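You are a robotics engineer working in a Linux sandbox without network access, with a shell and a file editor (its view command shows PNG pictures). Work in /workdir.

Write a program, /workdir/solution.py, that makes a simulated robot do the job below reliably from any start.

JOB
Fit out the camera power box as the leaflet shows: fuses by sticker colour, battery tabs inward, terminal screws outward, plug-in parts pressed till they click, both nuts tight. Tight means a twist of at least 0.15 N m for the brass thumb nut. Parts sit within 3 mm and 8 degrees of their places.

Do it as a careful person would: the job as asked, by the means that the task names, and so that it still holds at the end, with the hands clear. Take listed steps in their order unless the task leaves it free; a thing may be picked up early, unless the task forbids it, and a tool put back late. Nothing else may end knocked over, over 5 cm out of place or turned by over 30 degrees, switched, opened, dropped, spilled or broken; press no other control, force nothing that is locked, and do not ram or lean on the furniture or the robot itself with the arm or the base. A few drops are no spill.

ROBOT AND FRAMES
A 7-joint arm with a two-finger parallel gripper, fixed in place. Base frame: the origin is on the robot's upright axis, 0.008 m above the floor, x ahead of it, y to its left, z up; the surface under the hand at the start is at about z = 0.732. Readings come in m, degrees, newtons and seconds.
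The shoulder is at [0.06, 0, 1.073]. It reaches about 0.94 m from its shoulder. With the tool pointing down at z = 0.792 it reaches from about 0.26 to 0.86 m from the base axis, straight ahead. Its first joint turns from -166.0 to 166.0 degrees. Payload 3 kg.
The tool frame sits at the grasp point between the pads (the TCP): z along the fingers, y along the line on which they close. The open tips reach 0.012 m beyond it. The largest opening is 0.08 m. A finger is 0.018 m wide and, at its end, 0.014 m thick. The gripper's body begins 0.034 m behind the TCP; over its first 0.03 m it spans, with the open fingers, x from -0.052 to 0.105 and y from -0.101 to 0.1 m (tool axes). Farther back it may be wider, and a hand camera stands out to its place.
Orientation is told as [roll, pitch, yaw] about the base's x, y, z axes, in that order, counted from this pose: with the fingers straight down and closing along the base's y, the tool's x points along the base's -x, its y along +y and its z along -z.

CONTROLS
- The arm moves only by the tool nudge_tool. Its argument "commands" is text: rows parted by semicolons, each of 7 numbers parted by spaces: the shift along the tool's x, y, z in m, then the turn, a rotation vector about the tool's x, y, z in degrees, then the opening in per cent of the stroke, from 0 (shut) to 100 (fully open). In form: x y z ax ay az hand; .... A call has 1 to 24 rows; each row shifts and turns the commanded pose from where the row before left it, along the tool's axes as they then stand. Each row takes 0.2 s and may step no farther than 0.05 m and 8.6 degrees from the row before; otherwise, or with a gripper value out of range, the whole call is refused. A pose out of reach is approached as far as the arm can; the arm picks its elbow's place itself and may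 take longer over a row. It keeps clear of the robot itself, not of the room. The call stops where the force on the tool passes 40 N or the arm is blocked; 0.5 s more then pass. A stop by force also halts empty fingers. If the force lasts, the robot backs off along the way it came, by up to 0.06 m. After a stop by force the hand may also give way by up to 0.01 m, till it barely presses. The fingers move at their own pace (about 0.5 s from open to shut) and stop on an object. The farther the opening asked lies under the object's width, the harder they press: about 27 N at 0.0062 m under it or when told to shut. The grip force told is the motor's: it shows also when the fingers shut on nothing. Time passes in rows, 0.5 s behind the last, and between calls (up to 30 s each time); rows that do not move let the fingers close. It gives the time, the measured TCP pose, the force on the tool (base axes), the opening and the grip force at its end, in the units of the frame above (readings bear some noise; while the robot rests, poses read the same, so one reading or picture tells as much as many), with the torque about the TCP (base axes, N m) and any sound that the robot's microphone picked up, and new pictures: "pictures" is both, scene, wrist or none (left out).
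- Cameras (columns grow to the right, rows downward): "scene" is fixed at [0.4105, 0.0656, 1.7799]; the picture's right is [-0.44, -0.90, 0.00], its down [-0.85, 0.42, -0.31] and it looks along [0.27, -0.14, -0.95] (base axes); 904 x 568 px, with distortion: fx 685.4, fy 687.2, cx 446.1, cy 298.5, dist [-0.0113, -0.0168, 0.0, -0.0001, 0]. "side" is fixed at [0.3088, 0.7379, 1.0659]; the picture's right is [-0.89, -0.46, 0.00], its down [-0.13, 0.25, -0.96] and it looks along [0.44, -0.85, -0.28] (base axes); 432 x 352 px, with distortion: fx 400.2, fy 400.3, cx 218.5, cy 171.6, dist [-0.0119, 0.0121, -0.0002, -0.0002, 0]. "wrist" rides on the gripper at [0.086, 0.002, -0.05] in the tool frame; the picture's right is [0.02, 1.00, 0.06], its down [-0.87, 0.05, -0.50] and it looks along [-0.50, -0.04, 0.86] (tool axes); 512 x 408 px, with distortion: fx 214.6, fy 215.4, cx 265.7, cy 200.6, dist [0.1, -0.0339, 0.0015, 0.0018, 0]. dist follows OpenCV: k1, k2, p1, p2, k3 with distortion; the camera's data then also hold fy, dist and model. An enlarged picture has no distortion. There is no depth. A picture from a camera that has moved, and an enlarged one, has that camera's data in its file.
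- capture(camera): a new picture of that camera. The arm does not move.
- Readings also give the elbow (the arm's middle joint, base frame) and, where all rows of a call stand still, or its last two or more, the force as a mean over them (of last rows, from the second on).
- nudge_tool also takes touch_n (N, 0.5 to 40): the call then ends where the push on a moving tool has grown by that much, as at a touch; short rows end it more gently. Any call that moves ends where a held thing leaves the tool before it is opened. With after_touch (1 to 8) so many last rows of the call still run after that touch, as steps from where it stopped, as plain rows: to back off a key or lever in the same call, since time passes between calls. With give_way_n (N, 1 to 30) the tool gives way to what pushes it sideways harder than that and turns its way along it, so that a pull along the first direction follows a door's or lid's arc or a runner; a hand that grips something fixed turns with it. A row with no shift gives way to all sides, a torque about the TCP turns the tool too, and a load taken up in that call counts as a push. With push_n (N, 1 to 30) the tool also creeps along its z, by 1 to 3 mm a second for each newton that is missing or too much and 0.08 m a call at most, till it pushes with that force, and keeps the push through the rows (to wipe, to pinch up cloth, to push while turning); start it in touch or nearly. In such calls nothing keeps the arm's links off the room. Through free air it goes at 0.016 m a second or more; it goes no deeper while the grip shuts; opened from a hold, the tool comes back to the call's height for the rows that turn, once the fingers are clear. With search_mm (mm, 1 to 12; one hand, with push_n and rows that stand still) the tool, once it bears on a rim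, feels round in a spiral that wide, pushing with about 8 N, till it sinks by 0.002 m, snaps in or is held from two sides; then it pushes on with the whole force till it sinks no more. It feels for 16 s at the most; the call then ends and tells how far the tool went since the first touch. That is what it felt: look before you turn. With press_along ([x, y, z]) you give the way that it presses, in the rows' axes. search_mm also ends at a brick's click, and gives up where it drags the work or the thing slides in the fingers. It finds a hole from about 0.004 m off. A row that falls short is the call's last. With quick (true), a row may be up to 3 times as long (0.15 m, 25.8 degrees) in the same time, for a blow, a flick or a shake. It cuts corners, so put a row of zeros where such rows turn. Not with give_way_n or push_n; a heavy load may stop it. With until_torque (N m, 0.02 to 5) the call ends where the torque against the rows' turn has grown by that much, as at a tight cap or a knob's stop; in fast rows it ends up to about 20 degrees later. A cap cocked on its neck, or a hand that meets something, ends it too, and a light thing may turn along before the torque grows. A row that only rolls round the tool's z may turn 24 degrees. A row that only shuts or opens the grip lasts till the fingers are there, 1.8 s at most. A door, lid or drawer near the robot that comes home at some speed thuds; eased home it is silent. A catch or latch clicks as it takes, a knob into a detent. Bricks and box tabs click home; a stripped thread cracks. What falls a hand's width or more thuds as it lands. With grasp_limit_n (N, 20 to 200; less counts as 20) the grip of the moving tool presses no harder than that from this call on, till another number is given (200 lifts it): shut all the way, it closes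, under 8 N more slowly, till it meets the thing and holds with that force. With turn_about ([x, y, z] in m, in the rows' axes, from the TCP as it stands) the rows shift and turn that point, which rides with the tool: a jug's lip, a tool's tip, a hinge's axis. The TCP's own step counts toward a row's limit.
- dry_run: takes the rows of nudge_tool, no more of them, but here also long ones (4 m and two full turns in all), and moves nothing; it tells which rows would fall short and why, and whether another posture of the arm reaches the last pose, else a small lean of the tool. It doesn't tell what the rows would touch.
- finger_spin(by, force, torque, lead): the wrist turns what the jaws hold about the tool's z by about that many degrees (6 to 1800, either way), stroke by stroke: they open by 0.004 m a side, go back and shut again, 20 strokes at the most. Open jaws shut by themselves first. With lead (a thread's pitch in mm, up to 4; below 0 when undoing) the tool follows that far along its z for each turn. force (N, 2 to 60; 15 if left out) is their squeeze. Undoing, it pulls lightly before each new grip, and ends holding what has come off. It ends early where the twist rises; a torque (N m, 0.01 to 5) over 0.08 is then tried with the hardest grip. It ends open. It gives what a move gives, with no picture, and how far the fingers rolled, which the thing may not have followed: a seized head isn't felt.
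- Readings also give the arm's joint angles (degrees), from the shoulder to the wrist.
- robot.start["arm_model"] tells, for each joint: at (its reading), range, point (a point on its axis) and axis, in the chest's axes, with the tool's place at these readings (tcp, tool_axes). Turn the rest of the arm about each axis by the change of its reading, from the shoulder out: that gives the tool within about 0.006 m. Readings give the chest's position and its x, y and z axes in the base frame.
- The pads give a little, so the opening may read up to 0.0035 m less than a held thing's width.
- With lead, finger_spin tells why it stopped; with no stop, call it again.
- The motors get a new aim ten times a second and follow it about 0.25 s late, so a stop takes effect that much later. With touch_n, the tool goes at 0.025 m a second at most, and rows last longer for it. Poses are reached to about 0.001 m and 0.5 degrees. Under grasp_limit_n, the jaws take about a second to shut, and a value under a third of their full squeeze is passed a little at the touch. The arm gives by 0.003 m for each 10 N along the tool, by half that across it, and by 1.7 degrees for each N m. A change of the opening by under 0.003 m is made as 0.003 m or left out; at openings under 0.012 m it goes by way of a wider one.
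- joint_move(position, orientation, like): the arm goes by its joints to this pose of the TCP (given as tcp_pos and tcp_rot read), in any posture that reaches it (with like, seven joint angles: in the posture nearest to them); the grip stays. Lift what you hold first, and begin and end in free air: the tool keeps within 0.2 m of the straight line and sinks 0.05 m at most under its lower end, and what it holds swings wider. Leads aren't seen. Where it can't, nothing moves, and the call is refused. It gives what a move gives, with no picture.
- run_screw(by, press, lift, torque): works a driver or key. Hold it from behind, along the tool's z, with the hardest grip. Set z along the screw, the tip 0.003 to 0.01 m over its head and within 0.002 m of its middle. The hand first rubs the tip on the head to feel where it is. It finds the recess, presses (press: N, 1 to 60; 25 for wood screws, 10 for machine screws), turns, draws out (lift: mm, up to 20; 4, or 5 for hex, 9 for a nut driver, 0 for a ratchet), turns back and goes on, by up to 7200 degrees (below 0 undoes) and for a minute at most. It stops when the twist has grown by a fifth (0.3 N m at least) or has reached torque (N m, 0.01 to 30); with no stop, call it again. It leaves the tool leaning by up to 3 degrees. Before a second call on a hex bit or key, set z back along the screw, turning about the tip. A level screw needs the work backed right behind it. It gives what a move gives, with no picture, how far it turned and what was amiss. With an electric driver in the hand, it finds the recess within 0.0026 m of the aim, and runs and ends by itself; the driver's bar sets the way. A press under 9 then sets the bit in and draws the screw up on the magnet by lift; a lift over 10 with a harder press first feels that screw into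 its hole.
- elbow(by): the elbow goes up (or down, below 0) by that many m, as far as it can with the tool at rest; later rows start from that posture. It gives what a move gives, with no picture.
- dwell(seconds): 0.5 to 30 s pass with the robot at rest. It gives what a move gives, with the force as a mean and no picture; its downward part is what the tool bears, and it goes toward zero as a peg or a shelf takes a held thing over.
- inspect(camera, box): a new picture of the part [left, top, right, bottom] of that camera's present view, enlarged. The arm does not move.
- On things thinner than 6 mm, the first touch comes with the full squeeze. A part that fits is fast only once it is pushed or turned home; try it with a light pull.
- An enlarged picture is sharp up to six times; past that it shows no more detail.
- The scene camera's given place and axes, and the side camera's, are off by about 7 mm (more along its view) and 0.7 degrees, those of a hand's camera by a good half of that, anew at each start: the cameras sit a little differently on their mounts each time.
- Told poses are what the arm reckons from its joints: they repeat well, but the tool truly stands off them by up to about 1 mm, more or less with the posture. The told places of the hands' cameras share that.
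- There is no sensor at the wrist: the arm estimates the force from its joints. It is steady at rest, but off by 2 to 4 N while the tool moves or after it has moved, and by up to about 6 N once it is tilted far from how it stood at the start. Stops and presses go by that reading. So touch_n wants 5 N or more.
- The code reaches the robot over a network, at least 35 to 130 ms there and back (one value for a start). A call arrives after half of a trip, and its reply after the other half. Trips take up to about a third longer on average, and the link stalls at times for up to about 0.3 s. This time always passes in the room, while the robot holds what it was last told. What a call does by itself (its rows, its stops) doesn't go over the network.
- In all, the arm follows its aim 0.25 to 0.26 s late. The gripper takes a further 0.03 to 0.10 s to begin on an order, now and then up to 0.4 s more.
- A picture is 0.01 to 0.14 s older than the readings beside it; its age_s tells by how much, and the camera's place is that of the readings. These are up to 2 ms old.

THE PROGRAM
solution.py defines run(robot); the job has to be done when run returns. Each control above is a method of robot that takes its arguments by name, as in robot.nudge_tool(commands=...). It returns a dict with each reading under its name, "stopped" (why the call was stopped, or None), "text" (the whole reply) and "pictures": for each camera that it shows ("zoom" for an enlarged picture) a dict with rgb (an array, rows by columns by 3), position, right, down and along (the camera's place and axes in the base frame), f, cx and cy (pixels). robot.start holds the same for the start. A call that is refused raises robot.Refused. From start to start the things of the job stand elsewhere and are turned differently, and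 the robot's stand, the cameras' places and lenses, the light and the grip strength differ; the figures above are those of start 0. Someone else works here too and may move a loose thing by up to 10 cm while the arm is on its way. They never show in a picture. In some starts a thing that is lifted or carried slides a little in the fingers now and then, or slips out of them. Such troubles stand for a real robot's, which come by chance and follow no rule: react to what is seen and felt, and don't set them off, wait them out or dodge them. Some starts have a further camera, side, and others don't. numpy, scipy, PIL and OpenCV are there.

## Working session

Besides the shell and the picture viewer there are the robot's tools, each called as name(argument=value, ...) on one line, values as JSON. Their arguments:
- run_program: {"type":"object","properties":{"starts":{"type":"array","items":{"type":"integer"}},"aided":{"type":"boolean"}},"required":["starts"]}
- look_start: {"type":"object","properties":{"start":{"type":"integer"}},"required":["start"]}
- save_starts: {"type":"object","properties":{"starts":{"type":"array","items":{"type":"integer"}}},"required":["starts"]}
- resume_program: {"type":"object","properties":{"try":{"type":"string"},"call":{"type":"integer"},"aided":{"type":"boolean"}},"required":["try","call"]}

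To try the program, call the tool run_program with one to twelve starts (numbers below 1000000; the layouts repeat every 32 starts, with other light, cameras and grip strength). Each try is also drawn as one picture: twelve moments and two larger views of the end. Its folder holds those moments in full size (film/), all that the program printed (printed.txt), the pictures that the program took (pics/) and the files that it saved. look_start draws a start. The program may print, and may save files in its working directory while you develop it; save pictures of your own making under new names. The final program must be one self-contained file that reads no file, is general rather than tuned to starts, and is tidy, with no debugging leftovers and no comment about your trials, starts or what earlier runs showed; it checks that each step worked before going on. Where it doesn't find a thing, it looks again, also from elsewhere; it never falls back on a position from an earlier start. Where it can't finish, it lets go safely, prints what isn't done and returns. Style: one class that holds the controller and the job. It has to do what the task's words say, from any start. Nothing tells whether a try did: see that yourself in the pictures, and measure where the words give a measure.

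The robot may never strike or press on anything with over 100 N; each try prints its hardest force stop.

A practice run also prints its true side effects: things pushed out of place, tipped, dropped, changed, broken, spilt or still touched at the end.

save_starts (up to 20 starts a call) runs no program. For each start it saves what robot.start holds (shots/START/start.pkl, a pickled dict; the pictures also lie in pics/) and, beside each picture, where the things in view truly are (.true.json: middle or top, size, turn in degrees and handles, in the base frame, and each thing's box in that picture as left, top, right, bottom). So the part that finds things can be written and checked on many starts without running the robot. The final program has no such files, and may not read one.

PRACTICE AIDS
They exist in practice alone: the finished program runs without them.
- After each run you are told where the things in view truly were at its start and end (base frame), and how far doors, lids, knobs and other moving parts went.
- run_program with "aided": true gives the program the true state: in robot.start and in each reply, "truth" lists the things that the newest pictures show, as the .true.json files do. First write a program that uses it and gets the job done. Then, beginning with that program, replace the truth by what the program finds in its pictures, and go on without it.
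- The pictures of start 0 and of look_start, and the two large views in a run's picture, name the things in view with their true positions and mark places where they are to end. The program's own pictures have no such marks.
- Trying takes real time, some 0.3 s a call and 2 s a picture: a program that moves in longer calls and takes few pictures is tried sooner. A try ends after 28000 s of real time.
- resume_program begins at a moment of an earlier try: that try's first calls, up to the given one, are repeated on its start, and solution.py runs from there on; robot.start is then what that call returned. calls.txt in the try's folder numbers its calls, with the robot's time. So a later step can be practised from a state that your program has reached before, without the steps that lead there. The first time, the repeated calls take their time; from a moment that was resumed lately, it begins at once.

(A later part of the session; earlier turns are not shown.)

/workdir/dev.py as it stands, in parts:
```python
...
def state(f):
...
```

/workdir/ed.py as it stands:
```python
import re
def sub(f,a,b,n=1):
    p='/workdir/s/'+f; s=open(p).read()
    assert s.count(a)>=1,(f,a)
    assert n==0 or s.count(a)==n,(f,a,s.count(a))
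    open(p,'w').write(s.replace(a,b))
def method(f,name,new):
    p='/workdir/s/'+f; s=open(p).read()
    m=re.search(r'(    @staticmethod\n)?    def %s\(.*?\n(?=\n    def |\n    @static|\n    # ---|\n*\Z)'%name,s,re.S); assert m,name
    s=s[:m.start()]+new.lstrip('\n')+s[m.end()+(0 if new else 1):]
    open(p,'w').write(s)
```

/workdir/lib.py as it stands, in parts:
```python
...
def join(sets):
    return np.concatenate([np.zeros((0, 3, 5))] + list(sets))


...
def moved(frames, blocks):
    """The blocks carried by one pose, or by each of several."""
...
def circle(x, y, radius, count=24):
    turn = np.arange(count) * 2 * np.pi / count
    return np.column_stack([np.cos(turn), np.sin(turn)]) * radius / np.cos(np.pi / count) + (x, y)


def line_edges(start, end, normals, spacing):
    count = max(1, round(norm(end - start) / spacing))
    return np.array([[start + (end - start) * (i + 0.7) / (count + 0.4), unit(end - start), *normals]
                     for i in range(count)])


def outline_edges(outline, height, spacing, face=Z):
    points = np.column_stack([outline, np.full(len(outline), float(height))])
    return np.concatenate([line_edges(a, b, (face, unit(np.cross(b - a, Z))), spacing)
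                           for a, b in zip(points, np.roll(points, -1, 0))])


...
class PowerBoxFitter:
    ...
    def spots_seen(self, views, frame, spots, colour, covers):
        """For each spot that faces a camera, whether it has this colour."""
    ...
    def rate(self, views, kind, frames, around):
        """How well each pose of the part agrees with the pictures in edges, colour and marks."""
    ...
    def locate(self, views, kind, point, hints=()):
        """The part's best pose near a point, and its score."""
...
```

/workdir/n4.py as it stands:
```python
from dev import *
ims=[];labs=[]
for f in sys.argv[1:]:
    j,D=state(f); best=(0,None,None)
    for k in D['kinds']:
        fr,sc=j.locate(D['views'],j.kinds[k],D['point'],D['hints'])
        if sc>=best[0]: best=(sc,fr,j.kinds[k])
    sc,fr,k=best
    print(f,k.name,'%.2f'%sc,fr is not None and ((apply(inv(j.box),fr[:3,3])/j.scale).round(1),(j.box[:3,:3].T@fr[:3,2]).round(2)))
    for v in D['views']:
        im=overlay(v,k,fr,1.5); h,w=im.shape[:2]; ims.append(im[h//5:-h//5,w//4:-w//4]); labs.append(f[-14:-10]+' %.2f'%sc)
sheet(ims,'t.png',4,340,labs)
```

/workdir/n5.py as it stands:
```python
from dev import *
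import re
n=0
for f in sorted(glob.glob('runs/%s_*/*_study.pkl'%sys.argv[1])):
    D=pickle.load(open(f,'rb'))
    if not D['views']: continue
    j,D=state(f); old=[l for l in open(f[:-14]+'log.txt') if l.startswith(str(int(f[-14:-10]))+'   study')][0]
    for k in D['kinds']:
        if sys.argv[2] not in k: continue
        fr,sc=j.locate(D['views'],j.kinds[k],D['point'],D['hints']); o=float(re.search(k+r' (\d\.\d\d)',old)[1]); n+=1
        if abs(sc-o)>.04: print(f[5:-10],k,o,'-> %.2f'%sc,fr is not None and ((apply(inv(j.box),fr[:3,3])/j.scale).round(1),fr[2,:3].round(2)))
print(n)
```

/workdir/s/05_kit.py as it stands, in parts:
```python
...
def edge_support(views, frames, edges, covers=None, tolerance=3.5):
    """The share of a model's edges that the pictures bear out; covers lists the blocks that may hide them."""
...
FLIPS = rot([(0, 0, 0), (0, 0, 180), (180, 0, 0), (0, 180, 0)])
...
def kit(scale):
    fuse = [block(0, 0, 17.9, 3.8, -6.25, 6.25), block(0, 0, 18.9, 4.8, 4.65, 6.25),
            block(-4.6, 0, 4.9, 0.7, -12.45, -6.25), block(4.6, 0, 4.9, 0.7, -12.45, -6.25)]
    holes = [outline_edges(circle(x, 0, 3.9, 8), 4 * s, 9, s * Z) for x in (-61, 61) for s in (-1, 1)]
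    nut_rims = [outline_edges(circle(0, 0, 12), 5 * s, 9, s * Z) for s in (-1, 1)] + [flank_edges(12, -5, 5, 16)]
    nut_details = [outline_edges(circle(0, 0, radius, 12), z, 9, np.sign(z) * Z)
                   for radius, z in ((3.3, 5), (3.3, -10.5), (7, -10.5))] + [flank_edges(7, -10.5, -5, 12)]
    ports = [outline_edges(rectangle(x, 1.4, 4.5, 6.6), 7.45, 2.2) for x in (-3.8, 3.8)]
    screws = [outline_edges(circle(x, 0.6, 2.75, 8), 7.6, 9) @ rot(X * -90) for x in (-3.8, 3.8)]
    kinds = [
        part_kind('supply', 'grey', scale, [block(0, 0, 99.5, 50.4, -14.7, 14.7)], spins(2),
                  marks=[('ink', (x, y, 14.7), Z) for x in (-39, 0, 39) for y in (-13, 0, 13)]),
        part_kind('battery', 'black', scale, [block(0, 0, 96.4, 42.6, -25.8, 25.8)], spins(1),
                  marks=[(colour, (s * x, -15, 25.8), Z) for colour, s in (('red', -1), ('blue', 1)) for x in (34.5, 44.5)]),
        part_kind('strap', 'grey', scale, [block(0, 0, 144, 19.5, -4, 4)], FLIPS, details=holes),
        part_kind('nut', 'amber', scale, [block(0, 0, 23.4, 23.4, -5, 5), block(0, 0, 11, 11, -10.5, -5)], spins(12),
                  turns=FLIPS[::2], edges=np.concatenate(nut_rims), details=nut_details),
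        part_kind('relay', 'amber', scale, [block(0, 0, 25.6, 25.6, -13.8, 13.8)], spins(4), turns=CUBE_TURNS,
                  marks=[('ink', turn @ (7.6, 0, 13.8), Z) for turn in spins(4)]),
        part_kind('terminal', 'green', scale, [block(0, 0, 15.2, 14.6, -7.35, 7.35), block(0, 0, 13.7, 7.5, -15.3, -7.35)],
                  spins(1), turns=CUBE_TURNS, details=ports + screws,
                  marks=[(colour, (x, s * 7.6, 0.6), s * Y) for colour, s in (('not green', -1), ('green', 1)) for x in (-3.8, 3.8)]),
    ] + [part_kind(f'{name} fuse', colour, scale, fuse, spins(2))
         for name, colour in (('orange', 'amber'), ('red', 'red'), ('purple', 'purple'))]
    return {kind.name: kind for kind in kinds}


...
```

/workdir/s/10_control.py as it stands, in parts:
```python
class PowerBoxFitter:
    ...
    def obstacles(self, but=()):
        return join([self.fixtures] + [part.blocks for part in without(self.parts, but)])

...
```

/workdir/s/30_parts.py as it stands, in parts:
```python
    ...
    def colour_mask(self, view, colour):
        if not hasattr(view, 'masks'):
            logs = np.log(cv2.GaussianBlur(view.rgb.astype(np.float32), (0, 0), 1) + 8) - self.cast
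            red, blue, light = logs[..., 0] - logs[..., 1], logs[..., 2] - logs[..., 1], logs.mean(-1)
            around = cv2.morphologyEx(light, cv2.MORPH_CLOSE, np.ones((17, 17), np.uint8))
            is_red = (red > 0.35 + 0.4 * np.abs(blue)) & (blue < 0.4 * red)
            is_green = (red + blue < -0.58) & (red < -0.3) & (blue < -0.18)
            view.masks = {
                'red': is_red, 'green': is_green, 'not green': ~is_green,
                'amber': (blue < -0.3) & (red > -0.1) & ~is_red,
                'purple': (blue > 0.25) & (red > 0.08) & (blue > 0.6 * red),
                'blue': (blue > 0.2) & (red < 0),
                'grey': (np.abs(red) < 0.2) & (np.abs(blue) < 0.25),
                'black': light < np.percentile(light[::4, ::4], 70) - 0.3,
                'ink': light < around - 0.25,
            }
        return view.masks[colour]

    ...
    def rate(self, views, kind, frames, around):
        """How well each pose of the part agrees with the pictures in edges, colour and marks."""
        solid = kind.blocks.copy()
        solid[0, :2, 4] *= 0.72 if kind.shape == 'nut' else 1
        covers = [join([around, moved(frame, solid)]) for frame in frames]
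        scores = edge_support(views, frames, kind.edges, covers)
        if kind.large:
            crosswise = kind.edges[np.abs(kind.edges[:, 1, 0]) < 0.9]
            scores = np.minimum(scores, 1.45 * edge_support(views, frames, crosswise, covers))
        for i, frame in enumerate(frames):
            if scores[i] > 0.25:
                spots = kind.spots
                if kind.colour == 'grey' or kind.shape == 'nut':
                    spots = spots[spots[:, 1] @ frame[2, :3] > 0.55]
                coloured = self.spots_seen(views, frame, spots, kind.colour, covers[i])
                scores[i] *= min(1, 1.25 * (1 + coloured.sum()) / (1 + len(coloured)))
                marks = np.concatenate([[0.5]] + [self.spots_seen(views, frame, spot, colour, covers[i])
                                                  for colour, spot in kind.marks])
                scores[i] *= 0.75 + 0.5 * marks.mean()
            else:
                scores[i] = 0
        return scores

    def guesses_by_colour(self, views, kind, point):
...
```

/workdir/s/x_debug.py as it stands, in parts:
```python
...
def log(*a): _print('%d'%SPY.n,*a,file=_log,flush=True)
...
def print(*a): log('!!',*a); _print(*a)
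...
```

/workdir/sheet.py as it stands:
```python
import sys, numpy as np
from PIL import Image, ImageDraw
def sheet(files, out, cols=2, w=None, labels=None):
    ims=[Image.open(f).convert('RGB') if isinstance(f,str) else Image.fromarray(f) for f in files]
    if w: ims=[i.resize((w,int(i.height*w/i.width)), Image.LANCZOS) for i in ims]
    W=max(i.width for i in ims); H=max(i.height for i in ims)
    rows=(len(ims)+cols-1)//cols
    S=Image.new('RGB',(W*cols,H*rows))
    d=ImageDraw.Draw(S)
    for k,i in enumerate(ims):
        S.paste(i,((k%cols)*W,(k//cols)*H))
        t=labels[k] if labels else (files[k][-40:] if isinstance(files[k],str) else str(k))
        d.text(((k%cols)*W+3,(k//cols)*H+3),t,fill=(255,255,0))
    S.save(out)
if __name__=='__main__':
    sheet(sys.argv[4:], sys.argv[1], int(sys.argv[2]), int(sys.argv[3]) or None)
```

resume_program(try="025_start12", call=144)

```text
start 12: the program ran to its end; ended at 522 s after 169 calls; force stops 1, the hardest at 78 N; side effects: none; picture: runs/031_start12/film.png
truly, at the start (base frame, m): stand-by battery middle [0.726, -0.437, 0.777], turned -106.0 degrees; battery strap middle [0.659, -0.42, 0.763], turned -90.0 degrees; orange fuse middle [0.669, 0.18, 0.762], turned -90.0 degrees; terminal block middle [0.566, 0.21, 0.758], turned 164.0 degrees; purple fuse middle [0.65, 0.267, 0.753], turned -108.0 degrees; terminal block middle [0.535, 0.142, 0.758], turned 84.0 degrees; red fuse middle [0.67, 0.106, 0.762], turned -90.0 degrees; terminal block middle [0.643, 0.149, 0.758], turned -19.0 degrees; red fuse middle [0.67, 0.069, 0.762], turned -90.0 degrees; terminal block middle [0.546, 0.106, 0.758], turned 116.0 degrees; orange fuse middle [0.711, 0.216, 0.753], turned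 150.0 degrees; terminal block middle [0.5, 0.175, 0.748], turned 69.0 degrees; purple fuse middle [0.703, 0.114, 0.753], turned -111.0 degrees; terminal block middle [0.605, 0.276, 0.758], turned 42.0 degrees; relay middle [0.617, -0.332, 0.765], turned -74.0 degrees; supply module middle [0.784, 0.154, 0.766], turned -2.0 degrees
truly, at the end (base frame, m): stand-by battery middle [0.4, -0.403, 0.767], turned -48.0 degrees; battery strap middle [0.659, -0.42, 0.763], turned -90.0 degrees; orange fuse middle [0.669, 0.18, 0.761], turned -90.0 degrees; terminal block middle [0.566, 0.21, 0.758], turned 164.0 degrees; purple fuse middle [0.65, 0.267, 0.753], turned -108.0 degrees; terminal block middle [0.535, 0.142, 0.758], turned 84.0 degrees; red fuse middle [0.669, 0.106, 0.761], turned -90.0 degrees; terminal block middle [0.643, 0.149, 0.758], turned -19.0 degrees; red fuse middle [0.67, 0.069, 0.761], turned -90.0 degrees; terminal block middle [0.546, 0.106, 0.758], turned 116.0 degrees; orange fuse middle [0.735, 0.219, 0.753], turned 157.0 degrees; terminal block middle [0.5, 0.175, 0.748], turned 69.0 degrees; purple fuse middle [0.703, 0.114, 0.753], turned -111.0 degrees; terminal block middle [0.605, 0.276, 0.758], turned 42.0 degrees; relay middle [0.618, -0.332, 0.765], turned -74.0 degrees; supply module middle [0.469, -0.209, 0.756], turned -27.0 degrees
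```

```bash
cd /workdir && cat $(ls -d runs/* | tail -1)/log.txt | cut -c1-220
```

```text
149   study [347.  76.  11.] battery 0.53 up [0.0, -0.0, -1.0] moved [-0.5 -0.2 -0.1] 180
149 none battery 0 35 0
153   study [346.  76.  11.] battery 0.51 up [-0.0, 0.0, 1.0] moved [ 0.4 -0.4 -0.3] 180
153 MOVE battery [347.  75.  11.] table* PARK t-26/r-30>t-19/r-0 cy o5,7 [ 300. -240.    2.] t=230
160     >> stopped in row 1: the force on the tool passed its limit at 78 N (the readings are from after the stop); the commanded pose is now the measured one
161   gap 0.0 for 73.1 short [ 1.2 -1.3 22.8] [-3.6 -2.2  0.9]
161 !! the battery slipped out of the fingers
162 search
173   study [353.  90.  15.] battery 0.52 up [0.0, 0.0, 1.0]
184 search end, missing []
188   study [354.  90.  11.] battery 0.52 up [-0.0, 0.0, 1.0] moved [ 0.2 -0.2 -0.6] 0
188 MOVE battery [354.  90.  11.] table* PARK t40/r25>t40/r0 cy o8,8 [ 300. -240.    2.] t=289
203   study [ 301. -239.   13.] battery 0.97 up [-0.0, -0.0, 1.0] moved [  9.4 -11.2 -12.1] 0
207   study [-244.  138.    1.] supply 0.97 up [0.0, -0.0, 1.0] moved [-0.1  0.1 -0.3] 0
207 none supply 33 13 -26
211   study [-244.  139.    0.] supply 0.98 up [0.0, -0.0, 1.0] moved [-0.1 -0.   0.1] 0
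211 MOVE supply [-244.  139.    0.] table* PARK t-0/r-18>t0/r0 cy o8,8 [ 120. -180.   -9.] t=337
225   study [ 119. -180.   -2.] supply 0.83 up [-0.0, 0.2, 0.98] moved [-4.9  2.4 -3.1] 12
229   study [-306.   69.  -12.] orange fuse 0.81 up [0.0, 1.0, -0.0] moved [ 0.2 -0.2  0.3] 0
229 DRAG (0, 15) 0 22.0 (0, 0) 0
237   study [-306.   83.  -13.] orange fuse 0.67 up [-0.0, -0.0, -1.0] moved [ 1.9 -5.3  6.2] 90
237 DRAG (0, 15) 0 22.0 (0, 0) 90
245   study [-302.   93.   -7.] orange fuse 0.80 up [-0.0, 1.0, -0.0] moved [ 1.8 -6.5 -4.9] 90
245 DRAG (15, 0) 0 22.0 (0, 4) 0
256   study [-286.   87.  -11.] orange fuse 0.77 up [-0.0, 1.0, -0.0] moved [-13.5  -0.8  -0.8] 1
256 !! the orange fuse did not follow the fingers
256 DRAG (-15, 0) 0 22.0 (0, -4) 0
267   study [-314.   86.  -11.] orange fuse 0.78 up [-0.0, 1.0, 0.04] moved [12.5  0.2 -1. ] 3
267 !! the orange fuse did not follow the fingers
267 DRAG (15, 0) 0 45.0 (8, 0) 0
277   study [-289.   87.   -8.] orange fuse 0.79 up [-0.0, -1.0, 0.0] moved [-12.5   0.1  -3.9] 3
277 !! the orange fuse did not follow the fingers
277 DRAG (0, 0) 45 1.0 (0, 0) 0
285   study [-303.   87.  -10.] orange fuse 0.76 up [-0.0, -1.0, -0.0] moved [-0.2 -0.1 -1.3] 0
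285 DRAG (0, 0) -45 1.0 (0, 0) 90
293   study [-303.   87.  -10.] orange fuse 0.77 up [0.0, -1.0, 0.0] moved [-0.7  1.4 -2.1] 17
293 DRAG (0, 0) 45 22.0 (0, 0) 0
304   study [-305.   89.  -11.] orange fuse 0.77 up [0.0, -1.0, 0.0] moved [ 0.7 -2.3 -0.9] 38
304 !! the orange fuse did not follow the fingers
304 DRAG (-15, 0) -45 1.0 (4, 2) 0
313   study [-319.   86.  -10.] orange fuse 0.79 up [-0.0, -1.0, 0.0] moved [ 8.6  0.8 -1.9] 22
```

```bash
cd /workdir && grep -E "^(15[4-9]|16[01])\b" runs/031_start12/calls.txt | cut -c1-200; python n4.py runs/031_start12/{0149,0188}_study.pkl runs/025_start41/{0166,0235}_study.pkl; sed -i 's/im\[h\/\/5:-h\/\/5,w\/\/4:-w\/\/4\]/im[h\/\/5:-h\/\/5,w\/\/4:-w\/\/4] if not k.large else im[h\/\/9:-h\/\/9,w\/\/6:-w\/\/6]/' n4.py;  python n4.py runs/031_start12/{0149,0188}_study.pkl runs/025_start41/{0166,0235}_study.pkl >/dev/null
```

```text
154 234.9 s nudge_tool
155 236.5 s nudge_tool
156 237.2 s nudge_tool
157 238.0 s nudge_tool
158 238.7 s nudge_tool
159 242.5 s nudge_tool
160 243.7 s nudge_tool
161 244.7 s nudge_tool
runs/031_start12/0149_study.pkl battery 0.53 (array([346.5,  75.9,  11.4]), array([ 0.,  0., -1.]))
runs/031_start12/0188_study.pkl battery 0.52 (array([354.5,  90. ,  10.8]), array([-0., -0.,  1.]))
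runs/025_start41/0166_study.pkl battery 0.53 (array([292.1,  89.4,  11.5]), array([ 0., -0.,  1.]))
runs/025_start41/0235_study.pkl battery 0.48 (array([112.3,  96.2,  15.4]), array([-0.  , -0.05,  1.  ]))
```

View /workdir/t.png

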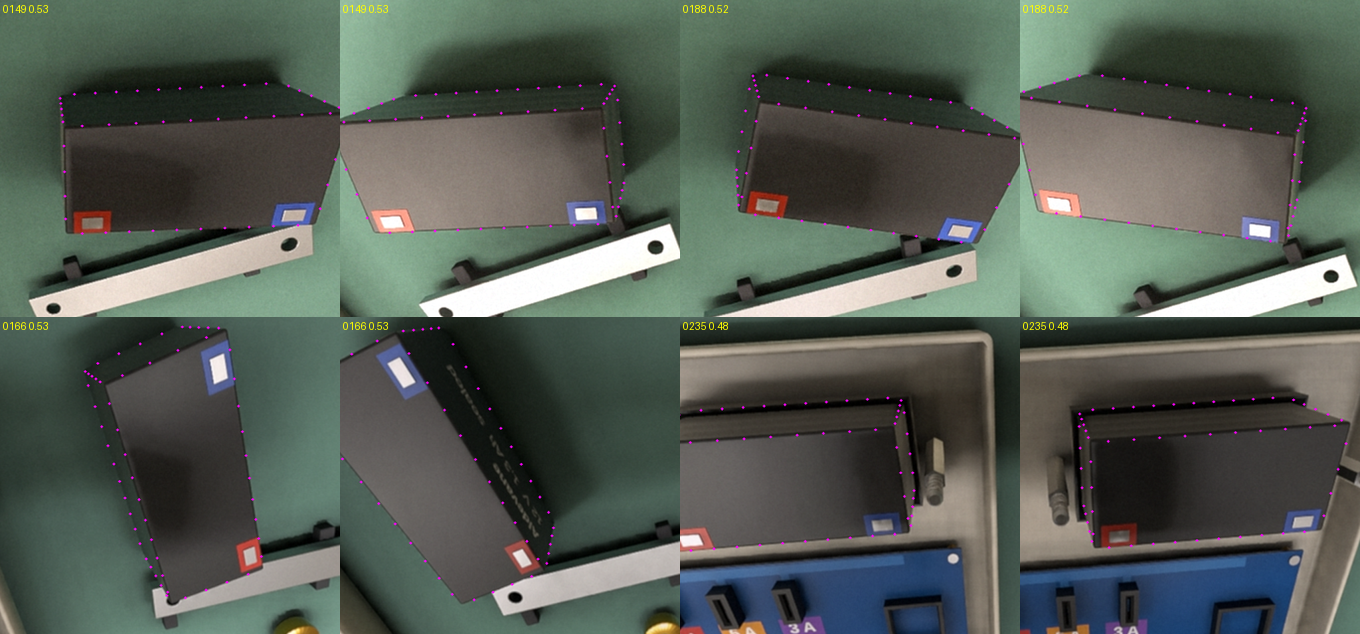

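```bash
cd /workdir && cat > n8.py <<'E'
from dev import *
for f in sys.argv[1:]:
    j,D=state(f); k=j.kinds['battery']; V=D['views']
    fr,sc=j.locate(V,k,D['point'],D['hints']); around=j.obstacles()
    print(f,sc)
    for F in fr@k.turns:
        if F[2,2]<0 and F[0,0]<0: continue
        c=join([around,moved(F,k.blocks)])
        print('  ',F[2,2].round(),'edge %.2f'%edge_support(V,F[None],k.edges,[c])[0],'cross %.2f'%edge_support(V,F[None],k.edges[np.abs(k.edges[:,1,0])<.9],[c])[0],j.spots_seen(V,F,k.spots,'black',c).mean().round(2),[j.spots_seen(V,F,s,col,c).astype(int).tolist() for col,s in k.marks],j.rate(V,k,F[None],around))
E
python n8.py runs/031_start12/{0149,0188}_study.pkl runs/025_start41/{0166,0235}_study.pkl
```

```text
runs/031_start12/0149_study.pkl 0.5338395760873997
   -1.0 edge 0.78 cross 0.78 0.5 [[], [], [], []] [0.53]
   1.0 edge 0.78 cross 0.78 0.5 [[0, 0], [1, 0], [1, 0], [1, 1]] [0.53]
   1.0 edge 0.78 cross 0.78 0.5 [[0, 0], [0, 0], [0, 0], [0, 0]] [0.42]
runs/031_start12/0188_study.pkl 0.5166905935975236
   1.0 edge 0.78 cross 0.75 0.44 [[0, 0], [1, 0], [1, 1], [1, 1]] [0.52]
   1.0 edge 0.78 cross 0.75 0.44 [[0, 0], [0, 0], [0, 0], [0, 0]] [0.38]
   -1.0 edge 0.78 cross 0.75 0.44 [[], [], [], []] [0.49]
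runs/025_start41/0166_study.pkl 0.5288152968546014
   1.0 edge 0.74 cross 0.65 0.5 [[1, 0], [1, 1], [0, 0], [1, 1]] [0.53]
   1.0 edge 0.74 cross 0.65 0.5 [[0, 0], [0, 0], [0, 0], [0, 0]] [0.39]
   -1.0 edge 0.74 cross 0.65 0.5 [[], [], [], []] [0.5]
runs/025_start41/0235_study.pkl 0.479335094391502
   1.0 edge 0.72 cross 0.56 0.5 [[1, 0], [1, 1], [0, 1], [1, 1]] [0.54]
   1.0 edge 0.72 cross 0.56 0.5 [[0, 0], [0, 0], [0, 0], [0, 0]] [0.38]
   -1.0 edge 0.72 cross 0.56 0.5 [[], [], [], []] [0.49]
```

```bash
cd /workdir && python - <<'E'
from ed import *
sub('30_parts.py',"""                'blue': (blue > 0.2) & (red < 0),
                'grey': (np.abs(red) < 0.2) & (np.abs(blue) < 0.25),
                'black': light < np.percentile(light[::4, ::4], 70) - 0.3,
""","""                'black': is_grey | (light < np.percentile(light[::4, ::4], 70) - 0.3),
                'by red': ndimage.maximum_filter(is_red, 23), 'by blue': ndimage.maximum_filter(is_blue, 23),
""")
sub('30_parts.py',"""            view.masks = {
                'red': is_red, 'green': is_green, 'not green': ~is_green,
""","""            is_blue, is_grey = (blue > 0.2) & (red < 0), (np.abs(red) < 0.2) & (np.abs(blue) < 0.25)
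            view.masks = {
                'red': is_red, 'blue': is_blue, 'grey': is_grey, 'green': is_green, 'not green': ~is_green,
""")
sub('05_kit.py',"marks=[(colour, (s * x, -15, 25.8), Z) for colour, s in (('red', -1), ('blue', 1)) for x in (34.5, 44.5)]),","marks=[(colour, (s * x, -15, 25.8), Z) for colour, s in (('by red', -1), ('by blue', 1)) for x in (37, 42)]),")
E
grep -n "'blue'" s/*.py | cut -c1-140; python n8.py runs/031_start12/{0149,0188}_study.pkl runs/025_start41/{0166,0235}_study.pkl; python n5.py '0[23]?' battery
```

```text
s/30_parts.py:12:                'red': is_red, 'blue': is_blue, 'grey': is_grey, 'green': is_green, 'not green': ~is_green,
runs/031_start12/0149_study.pkl 0.9459667639267519
   1.0 edge 0.77 cross 0.78 1.0 [[1, 1], [1, 1], [1, 1], [1, 1]] [0.95]
   1.0 edge 0.77 cross 0.78 1.0 [[0, 0], [0, 0], [0, 0], [0, 0]] [0.6]
   -1.0 edge 0.77 cross 0.78 1.0 [[], [], [], []] [0.77]
runs/031_start12/0188_study.pkl 0.8706723041589712
   1.0 edge 0.78 cross 0.75 1.0 [[1, 0], [1, 0], [1, 1], [1, 1]] [0.87]
   1.0 edge 0.78 cross 0.75 1.0 [[0, 0], [0, 0], [0, 0], [0, 0]] [0.61]
   -1.0 edge 0.78 cross 0.75 1.0 [[], [], [], []] [0.78]
runs/025_start41/0166_study.pkl 0.9097213527844571
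   1.0 edge 0.74 cross 0.65 1.0 [[1, 1], [1, 1], [1, 1], [1, 1]] [0.91]
   1.0 edge 0.74 cross 0.65 1.0 [[0, 0], [0, 0], [0, 0], [0, 0]] [0.58]
   -1.0 edge 0.74 cross 0.65 1.0 [[], [], [], []] [0.74]
runs/025_start41/0235_study.pkl 0.9118576346130738
   1.0 edge 0.75 cross 0.60 1.0 [[1, 1], [1, 1], [1, 1], [1, 1]] [0.91]
   1.0 edge 0.75 cross 0.60 1.0 [[0, 0], [0, 0], [0, 0], [0, 0]] [0.58]
   -1.0 edge 0.75 cross 0.60 1.0 [[], [], [], []] [0.75]
021_start1/0055 battery 0.47 -> 0.00 False
021_start10/0106 battery 0.61 -> 1.05 (array([353.8, 137.5,  11.3]), array([-0., -0.,  1.]))
021_start10/0174 battery 0.51 -> 1.06 (array([353.5, 137.4,  11.1]), array([-0., -0.,  1.]))
021_start13/0033 battery 0.25 -> 0.40 (array([-18.2, -14. ,  35.7]), array([-0.07,  0.04,  1.  ]))
021_start14/0025 battery 0.0 -> 0.22 (array([  5.5, -16.3,  36.7]), array([0.01, 0.07, 1.  ]))
021_start14/0033 battery 0.49 -> 0.96 (array([324.8, 123.5,  11.6]), array([-0., -0.,  1.]))
021_start14/0142 battery 0.1 -> 0.25 (array([112.7,  95.3,  16.2]), array([0., 0., 1.]))
021_start14/0152 battery 0.21 -> 0.28 (array([121.4, -31. ,  33.2]), array([-0.02,  0.13,  0.99]))
021_start14/0164 battery 0.3 -> 0.59 (array([-48.3, -13.6,  33.8]), array([ 0., -0.,  1.]))
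021_start14/0259 battery 0.48 -> 0.94 (array([324.9, 123.6,  11.7]), array([ 0., -0.,  1.]))
021_start14/0294 battery 0.49 -> 0.98 (array([111.8,  95.9,  15.6]), array([0., 0., 1.]))
021_start15/0027 battery 0.0 -> 0.40 (array([-17. ,  -7.5,  33.4]), array([-0.  ,  0.11,  0.99]))
021_start2/0031 battery 0.47 -> 0.99 (array([290.5, 103.8,  11.7]), array([-0., -0.,  1.]))
021_start2/0261 battery 0.48 -> 0.92 (array([290.5, 103.6,  11.8]), array([0., 0., 1.]))
021_start2/0303 battery 0.52 -> 0.91 (array([112.2,  95. ,  15. ]), array([ 0., -0.,  1.]))
021_start3/0030 battery 0.51 -> 1.02 (array([282.9, 101.7,  11.3]), array([-0.,  0.,  1.]))
021_start3/0184 battery 0.49 -> 0.98 (array([282.7, 101.9,  11.4]), array([0., 0., 1.]))
021_start4/0037 battery 0.48 -> 0.99 (array([304.6, 139.6,  11.8]), array([ 0., -0.,  1.]))
021_start4/0149 battery 0.17 -> 0.31 (array([112.7,  96.8,  20.8]), array([0., 0., 1.]))
021_start4/0169 battery 0.33 -> 0.39 (array([-26.1, -30.2,  34.6]), array([-0., -0.,  1.]))
021_start4/0239 battery 0.52 -> 1.00 (array([304.4, 139.9,  11.4]), array([-0., -0.,  1.]))
021_start5/0071 battery 0.0 -> 0.27 (array([ 29.9, -15.3,  36.9]), array([-0.05, -0.05, -1.  ]))
021_start5/0075 battery 0.25 -> 0.00 False
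021_start5/0166 battery 0.52 -> 1.02 (array([326.7,  97.4,  11.6]), array([ 0., -0.,  1.]))
021_start5/0258 battery 0.58 -> 1.02 (array([326.6,  97.2,  11.2]), array([-0.,  0.,  1.]))
021_start6/0025 battery 0.0 -> 0.35 (array([88.1, -8.5, 37.3]), array([-0.01,  0.03, -1.  ]))
021_start8/0036 battery 0.29 -> 0.00 (array([ 188.7, -144.5,    0.8]), array([ 0., -0.,  1.]))
021_start9/0025 battery 0.0 -> 0.18 (array([ 27.6, -15.5,  36.9]), array([ 0.01,  0.06, -1.  ]))
021_start9/0033 battery 0.54 -> 0.93 (array([291.8,  89.2,  11.8]), array([-0.,  0.,  1.]))
021_start9/0170 battery 0.55 -> 0.95 (array([292. ,  89.2,  11.9]), array([-0.,  0.,  1.]))
021_start9/0188 battery 0.46 -> 0.89 (array([112. ,  95.2,  15.2]), array([ 0., -0.,  1.]))
024_start0/0027 battery 0.0 -> 0.44 (array([-31.3, -14.2,  36. ]), array([-0.,  0.,  1.]))
024_start0/0031 battery 0.0 -> 0.53 (array([175.3,   9.1,  41.3]), array([0.05, 0.1 , 0.99]))
024_start11/0039 battery 0.0 -> 0.39 (array([87.7, -7.7, 34.3]), array([-0.,  0.,  1.]))
024_start11/0047 battery 0.5 -> 0.94 (array([323.5, 101.9,  11.3]), array([-0., -0.,  1.]))
024_start11/0143 battery 0.13 -> 0.32 (array([113. ,  95.5,  16.6]), array([-0.03,  0.03,  1.  ]))
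024_start11/0153 battery 0.24 -> 0.31 (array([147.8, -29.4,  41.9]), array([0.  , 0.19, 0.98]))
024_start11/0222 battery 0.58 -> 0.96 (array([323.4, 101.8,  11.4]), array([-0., -0.,  1.]))
024_start34/0105 battery 0.48 -> 1.02 (array([290.7, 103.4,  11.7]), array([-0., -0.,  1.]))
024_start34/0125 battery 0.11 -> 0.28 (array([108.4,  65.8,  30.5]), array([ 0.04,  0.07, -1.  ]))
024_start34/0145 battery 0.24 -> 0.00 False
024_start34/0200 battery 0.48 -> 1.03 (array([290.5, 103. ,  11.4]), array([0., 0., 1.]))
024_start34/0280 battery 0.54 -> 0.96 (array([111.9,  94.9,  15.3]), array([ 0., -0.,  1.]))
024_start35/0031 battery 0.49 -> 0.96 (array([284.1, 101. ,  11.1]), array([-0., -0.,  1.]))
024_start35/0035 battery 0.5 -> 0.98 (array([283.7, 101.2,  11. ]), array([-0., -0.,  1.]))
024_start35/0039 battery 0.0 -> 0.48 (array([ 22.5, 275.4,   0.4]), array([ 0.,  0., -1.]))
024_start35/0130 battery 0.18 -> 0.27 (array([113.3,  97. ,  20.1]), array([0., 0., 1.]))
024_start35/0150 battery 0.0 -> 0.27 (array([-45.8,  68.3,  21.9]), array([ 0.  ,  0.17, -0.99]))
024_start35/0166 battery 0.13 -> 0.29 (array([-95.3,   7.6,  33.5]), array([ 0.,  0., -1.]))
024_start35/0172 battery 0.59 -> 0.97 (array([283.5, 100.8,  11.2]), array([ 0., -0.,  1.]))
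024_start35/0232 battery 0.5 -> 0.99 (array([284. , 100.9,  11.2]), array([-0.,  0.,  1.]))
024_start36/0028 battery 0.25 -> 0.00 (array([-140.6, -137.2,   11.7]), array([-0.01,  0.01,  1.  ]))
024_start36/0117 battery 0.57 -> 0.99 (array([304. , 139.9,  11.7]), array([-0., -0.,  1.]))
024_start36/0172 battery 0.5 -> 0.98 (array([304.1, 139.9,  11.8]), array([-0., -0.,  1.]))
024_start36/0184 battery 0.5 -> 1.01 (array([304.3, 140.9,  11.9]), array([-0.,  0.,  1.]))
024_start36/0201 battery 0.51 -> 0.99 (array([304.1, 140.8,  11.6]), array([ 0., -0.,  1.]))
024_start37/0037 battery 0.18 -> 0.30 (array([ 15.4, -14. ,  34.1]), array([-0., -0.,  1.]))
024_start37/0141 battery 0.51 -> 1.01 (array([326.6,  97.8,  11.8]), array([0., 0., 1.]))
024_start37/0194 battery 0.56 -> 0.98 (array([327.1,  97.6,  11.3]), array([ 0., -0.,  1.]))
024_start37/0222 battery 0.51 -> 0.89 (array([374.9,  58.3,  10.9]), array([-0., -0.,  1.]))
024_start37/0234 battery 0.57 -> 0.95 (array([375. ,  58.1,  11.1]), array([0., 0., 1.]))
024_start37/0249 battery 0.53 -> 0.93 (array([374.9,  58.1,  11.5]), array([-0.,  0.,  1.]))
024_start37/0284 battery 0.52 -> 1.02 (array([111.9,  95.1,  15.6]), array([0., 0., 1.]))
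025_start12/0029 battery 0.0 -> 0.37 (array([-56.2, -15.3,  37.8]), array([0.06, 0.01, 1.  ]))
025_start12/0071 battery 0.45 -> 0.00 False
025_start12/0170 battery 0.6 -> 0.98 (array([346.6,  75.9,  11.3]), array([0., 0., 1.]))
025_start35/0031 battery 0.49 -> 0.98 (array([283.9, 100.7,  10.8]), array([0., 0., 1.]))
025_start35/0035 battery 0.49 -> 0.97 (array([284. , 101.1,  10.7]), array([0., 0., 1.]))
025_start35/0131 battery 0.17 -> 0.30 (array([111.7,  95.3,  17.3]), array([0., 0., 1.]))
025_start35/0145 battery 0.14 -> 0.26 (array([111. ,  96.1,  20.9]), array([0., 0., 1.]))
025_start35/0169 battery 0.45 -> 0.00 False
025_start35/0185 battery 0.53 -> 0.99 (array([283.2, 101.1,  11. ]), array([ 0., -0.,  1.]))
025_start35/0242 battery 0.5 -> 0.99 (array([284. , 101.1,  11. ]), array([ 0., -0.,  1.]))
025_start36/0111 battery 0.59 -> 0.96 (array([304.1, 139.8,  11.6]), array([0., 0., 1.]))
025_start36/0170 battery 0.49 -> 0.98 (array([304.2, 140. ,  11.9]), array([-0.,  0.,  1.]))
025_start37/0141 battery 0.5 -> 0.98 (array([326.6,  97.2,  11.9]), array([-0., -0.,  1.]))
025_start37/0157 battery 0.06 -> 0.23 (array([112.1,  93.2,  15.7]), array([0., 0., 1.]))
025_start37/0256 battery 0.57 -> 1.00 (array([326.8,  97.1,  11.4]), array([ 0., -0.,  1.]))
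025_start37/0287 battery 0.49 -> 0.96 (array([111.8,  95.9,  15.8]), array([-0.,  0.,  1.]))
025_start41/0030 battery 0.54 -> 0.93 (array([292.2,  89.4,  11.8]), array([0., 0., 1.]))
025_start41/0166 battery 0.53 -> 0.91 (array([292.1,  89.4,  11.5]), array([0., 0., 1.]))
025_start41/0235 battery 0.48 -> 0.91 (array([112.3,  95. ,  15. ]), array([-0., -0.,  1.]))
025_start42/0127 battery 0.6 -> 1.04 (array([353.9, 136.9,  10.9]), array([-0., -0.,  1.]))
025_start42/0185 battery 0.55 -> 1.01 (array([354. , 137.1,  11.6]), array([-0., -0.,  1.]))
025_start42/0200 battery 0.59 -> 0.93 (array([ 240.3, -179.6,    1.4]), array([-0., -0.,  1.]))
025_start42/0220 battery 0.47 -> 0.94 (array([111.8,  94.9,  15.2]), array([-0., -0.,  1.]))
031_start12/0149 battery 0.53 -> 0.95 (array([346.8,  75.7,  10.9]), array([-0.,  0.,  1.]))
031_start12/0153 battery 0.51 -> 0.94 (array([346.9,  75.5,  11.1]), array([-0.,  0.,  1.]))
031_start12/0173 battery 0.52 -> 0.96 (array([354.3,  90.2,  11.3]), array([0., 0., 1.]))
031_start12/0188 battery 0.52 -> 0.87 (array([354.4,  90. ,  10.8]), array([-0.,  0.,  1.]))
176
```

```bash
cd /workdir && python - <<'E'
from ed import *
sub('30_parts.py',"'red': is_red, 'blue': is_blue, 'grey'","'red': is_red, 'grey'")
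sub('30_parts.py',"""                scores[i] = 0
        return scores
""","""                scores[i] = 0
        return scores * (0.7 if kind.shape == 'battery' else 1)
""")
E
cat > n9.py <<'E'
import glob,re,sys,collections,numpy as np
W=collections.defaultdict(list); L=collections.defaultdict(list)
for f in sum((glob.glob('runs/%s_*/log.txt'%a) for a in sys.argv[1:]),[]):
    for l in open(f):
        if ' study ' in l:
            s=[(float(b),a) for a,b in re.findall(r'([a-z]+) (\d\.\d\d)',l.split(' up ')[0])]
            for sc,k in s: (W if (sc,k)==max(s) and ' up ' in l else L)[k].append(sc)
b=np.r_[np.arange(.3,1,.05),2]; print(' '*13,' '.join('%4.2f'%x for x in b[:-1]))
for k in W:
    for n,D in (('won',W),('lost',L)): print('%-8s %-4s'%(k,n),' '.join('%4d'%x for x in np.histogram(np.array(D[k])+.001,b)[0]))
E
python n9.py 021 024 025
```

```text
              0.30 0.35 0.40 0.45 0.50 0.55 0.60 0.65 0.70 0.75 0.80 0.85 0.90 0.95
relay    won     0    0    0    0    0    0    0    0    0    0    0    1    7   75
relay    lost    0    0    0    0    0    0    0    0    0    0    0    0    0    0
fuse     won     0    0    0    0    2    6   19  124  411  202   55    2    0    0
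fuse     lost    1    0    2    0    0    0    0    0    0    0    0    0    0    0
strap    won     0    0    0    1    4    4   10    8   10   10   20   15    0    0
strap    lost    4    1    2    1    2    0    0    0    1    0    2    0    0    0
supply   won     0    0    0    0    0    0    0    0    0    0    0    2   16   94
supply   lost    1   10    5    0    0    0    1    0    0    0    0    0    0    0
nut      won     0    0    1    2    6    3   19   27   12   57   53    8    0    0
nut      lost    4    4    4    1    0    0    0    0    0    0    0    0    0    0
terminal won     0    0    0    0    0    0    0    0    8   71  160  276  200    6
terminal lost    0    0    1    0    0    0    0    0    0    0    0    0    0    0
battery  won     0    0    0   10   19   11    6   14   16    9    4    9    5   11
battery  lost    2    0    1   12    5    1    0    0    0    1    0    0    0    0
```

```bash
cd /workdir && grep -E "study.*(strap 0\.(4[0-9]|5[0-9]|6[0-2])|supply 0\.6)|strap 0\.[78].*" runs/02[145]_*/log.txt | grep -E "strap 0\.(4|5|6[0-2])|supply 0\.6|(supply|battery) (0\.[789]|1\.)" | sed 's/runs\///; s/\/log.txt//; s/  */ /g' | cut -c1-130; python n5.py '02?' strap | cut -c1-120
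```

```text
021_start14:320 study [112. 95. 46.] strap 0.51 up [0.0, 0.0, -1.0] moved [ 0.7 -0.2 -0.4] 1
021_start15:58 study [315. 10. 8.] battery 0.89 strap 0.72 up [-0.0, 0.0, 1.0]
021_start2:27 study [-109. -52. -7.] supply 0.00 battery 0.00 strap 0.41 
021_start2:325 study [112. 96. 46.] strap 0.61 up [-0.0, -0.0, -1.0] moved [-0. 0. -0.5] 0
021_start3:26 study [346. 26. -20.] supply 0.61 battery 0.77 strap 0.80 up [-0.0, -0.0, -1.0]
021_start3:245 study [112. 95. 45.] strap 0.51 up [0.0, 0.0, 1.0] moved [ 0.4 -0.1 -0.6] 0
021_start4:308 study [112. 95. 45.] strap 0.56 up [-0.0, 0.0, -1.0] moved [0.2 0.1 0.4] 0
021_start5:321 study [112. 95. 46.] strap 0.49 up [0.0, 0.0, 1.0] moved [ 0.1 -0.2 -0.4] 0
021_start8:116 study [332. 10. -7.] battery 0.87 strap 0.84 up [0.0, 0.0, 1.0]
021_start9:33 study [290. 88. 15.] supply 0.00 battery 0.54 strap 0.52 up [-0.0, 0.0, 1.0]
024_start35:31 study [280. 100. 15.] supply 0.00 battery 0.49 strap 0.54 up [0.0, 0.0, 1.0]
024_start36:259 study [112. 95. 46.] strap 0.61 up [0.0, 0.0, 1.0] moved [ 0.1 -0.2 -0.5] 0
024_start37:43 study [117. -52. -7.] supply 0.00 battery 0.00 strap 0.41 
024_start37:82 study [334. -12. 8.] battery 0.00 strap 0.56 up [-0.0, -0.0, 1.0]
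024_start37:306 study [112. 95. 46.] strap 0.58 up [0.0, 0.0, 1.0] moved [ 0.3 -0.1 -0.1] 0
024_start7:35 study [357. 115. 15.] supply 0.40 battery 0.69 strap 0.46 up [0.0, -0.0, 1.0]
025_start12:132 study [331. 20. -20.] battery 0.87 strap 0.82 up [0.0, -0.0, 1.0]
025_start35:31 study [280. 100. 15.] supply 0.00 battery 0.49 strap 0.57 up [-0.0, 0.0, 1.0]
025_start36:230 study [112. 96. 45.] strap 0.51 up [0.0, 0.0, 1.0] moved [ 0.2 -0.1 0.5] 0
025_start41:256 study [112. 96. 45.] strap 0.60 up [-0.0, 0.0, 1.0] moved [0.3 0.2 0.5] 0
025_start42:245 study [113. 96. 45.] strap 0.62 up [0.0, 0.0, -1.0] moved [-0.2 -0.2 0.4] 0
025_start45:37 study [323. 126. 15.] supply 0.00 battery 0.74 strap 0.51 up [0.0, -0.0, 1.0]
021_start2/0027 strap 0.41 -> 0.34 (array([-43. , -48.7,  15.8]), array([0.04, 0.98, 0.18]))
025_start45/0033 strap 0.24 -> 0.00 False
81
```

```bash
cd /workdir && python - <<'E'
from ed import *
sub('30_parts.py',"(0.7 if kind.shape == 'battery' else 1)","(0.7 if kind.shape in ('battery', 'supply') else 1)")
E
sed -i "s/j.kinds\['battery'\]/j.kinds[D['kinds'][-1]]/; s/'black'/k.colour/; s/if F\[2,2\]<0 and F\[0,0\]<0/if F is not None and not np.allclose(F,fr)/" n8.py; A="runs/021_start14/0320_study.pkl runs/021_start5/0321_study.pkl runs/025_start36/0230_study.pkl runs/024_start37/0082_study.pkl"; python n8.py $A; python n4.py $A > /dev/null
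```

```text
runs/021_start14/0320_study.pkl 0.48402539117196824
   1.0 edge 0.54 cross 0.33 1.0 [] [0.48]
runs/021_start5/0321_study.pkl 0.4906815902801399
   1.0 edge 0.55 cross 0.34 1.0 [] [0.49]
runs/025_start36/0230_study.pkl 0.5141127083344561
   1.0 edge 0.62 cross 0.35 1.0 [] [0.51]
runs/024_start37/0082_study.pkl 0.5596630840798942
   1.0 edge 0.56 cross 0.39 0.93 [] [0.56]
```

View /workdir/t.png

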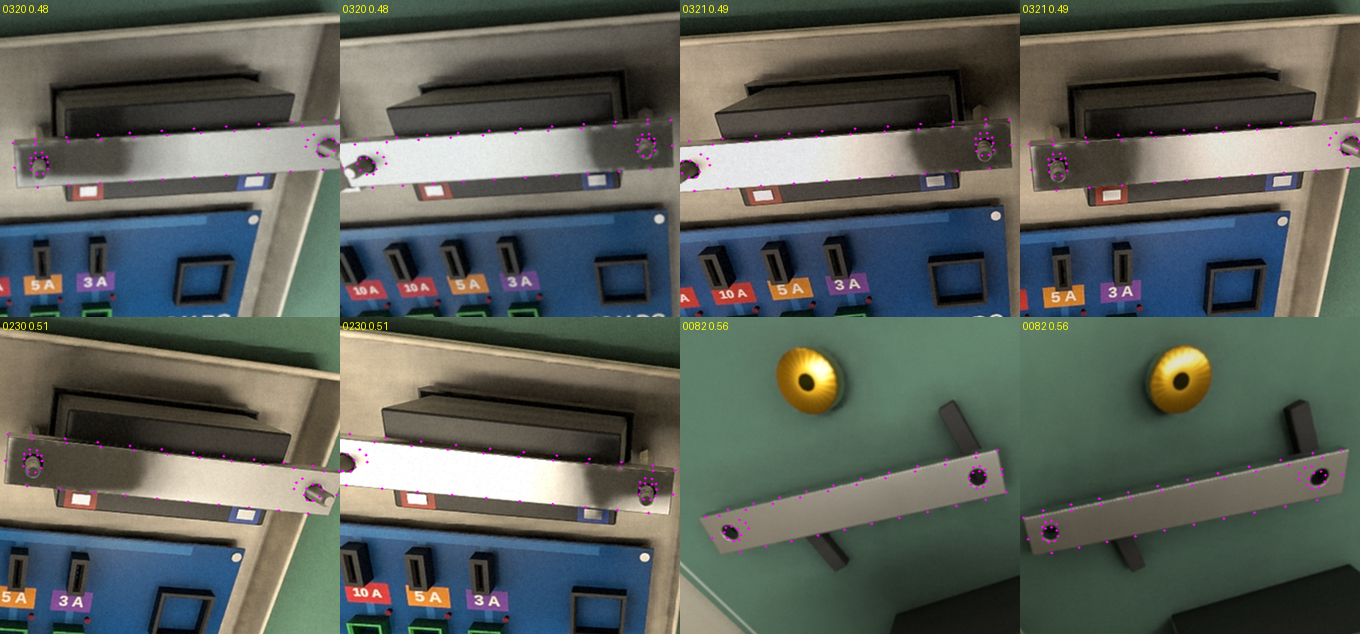

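```bash
cd /workdir && python - <<'E'
from ed import *
sub('05_kit.py',"""    holes = [outline_edges(circle(x, 0, 3.9, 8), 4 * s, 9, s * Z) for x in (-61, 61) for s in (-1, 1)]
""","""    holes = [outline_edges(circle(x, 0, 3.6, 8), 4 * s, 9, s * Z) for x in (-61, 61) for s in (-1, 1)]
    ends = [line_edges(np.array([72, -9, 4]), np.array([72, 9, 4]), (X, Z), 4) @ turn for turn in FLIPS]
""")
sub('05_kit.py',"details=holes)","details=holes + ends)")
E
python n5.py '02?' strap | sed 's/array//g' | cut -c1-100
```

```text
021_start1/0134 strap 0.0 -> 0.69 (([356.4,   2.2,  -3.3]), ([ 0., -0., -1.]))
021_start10/0025 strap 0.33 -> 0.43 (([ 44. , -47.2,  17.9]), ([-0.01, -0.97, -0.24]))
021_start13/0045 strap 0.2 -> 0.00 (([-214. ,  207.7,   -3.9]), ([-0.01,  0.98, -0.18]))
021_start14/0320 strap 0.51 -> 0.59 (([112.5,  95.2,  45.5]), ([0., 0., 1.]))
021_start2/0027 strap 0.41 -> 0.33 (([-44.4, -48.6,  16. ]), ([-0.02, -0.98,  0.18]))
021_start2/0325 strap 0.61 -> 0.67 (([112.2,  96.1,  45.1]), ([-0., -0., -1.]))
021_start3/0245 strap 0.51 -> 0.72 (([112.4,  95.5,  44.7]), ([-0., -0.,  1.]))
021_start4/0308 strap 0.56 -> 0.64 (([112.4,  95. ,  45.3]), ([0., 0., 1.]))
021_start5/0321 strap 0.49 -> 0.61 (([112.2,  95.1,  45.4]), ([-0., -0.,  1.]))
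021_start6/0041 strap 0.0 -> 0.42 (([-54. , 250.7, -17.5]), ([-0.04, -0.07,  1.  ]))
021_start6/0045 strap 0.0 -> 0.42 (([311.2,  11.4,   9. ]), ([ 0.16,  0.09, -0.98]))
021_start9/0025 strap 0.33 -> 0.38 (([ 55. , -45.3,  24.7]), ([0.14, 0.96, 0.22]))
021_start9/0033 strap 0.52 -> 0.71 (([347.2,  12.1,  -2.4]), ([0., 0., 1.]))
024_start35/0031 strap 0.54 -> 0.79 (([332.6,  19.8,  -2.8]), ([-0.,  0., -1.]))
024_start37/0082 strap 0.56 -> 0.63 (([345.4,   3.2,  -3. ]), ([-0.,  0.,  1.]))
024_start37/0306 strap 0.58 -> 0.64 (([112.1,  95.1,  45.4]), ([-0.,  0.,  1.]))
025_start12/0029 strap 0.35 -> 0.29 (([-43. , -46.4,  20.5]), ([ 0.  , -0.97, -0.24]))
025_start35/0031 strap 0.57 -> 0.80 (([332.2,  19.2,  -3.5]), ([-0.,  0., -1.]))
025_start36/0230 strap 0.51 -> 0.67 (([112.2,  95.4,  45.3]), ([0., 0., 1.]))
025_start37/0066 strap 0.0 -> 0.64 (([345.5,   2.6,  -3.2]), ([-0.,  0., -1.]))
025_start41/0256 strap 0.6 -> 0.67 (([112.5,  96.1,  45.4]), ([-0.,  0.,  1.]))
025_start45/0033 strap 0.24 -> 0.00 (([ 84. , -48.8,  14.2]), ([-0.02,  0.97, -0.23]))
81
```

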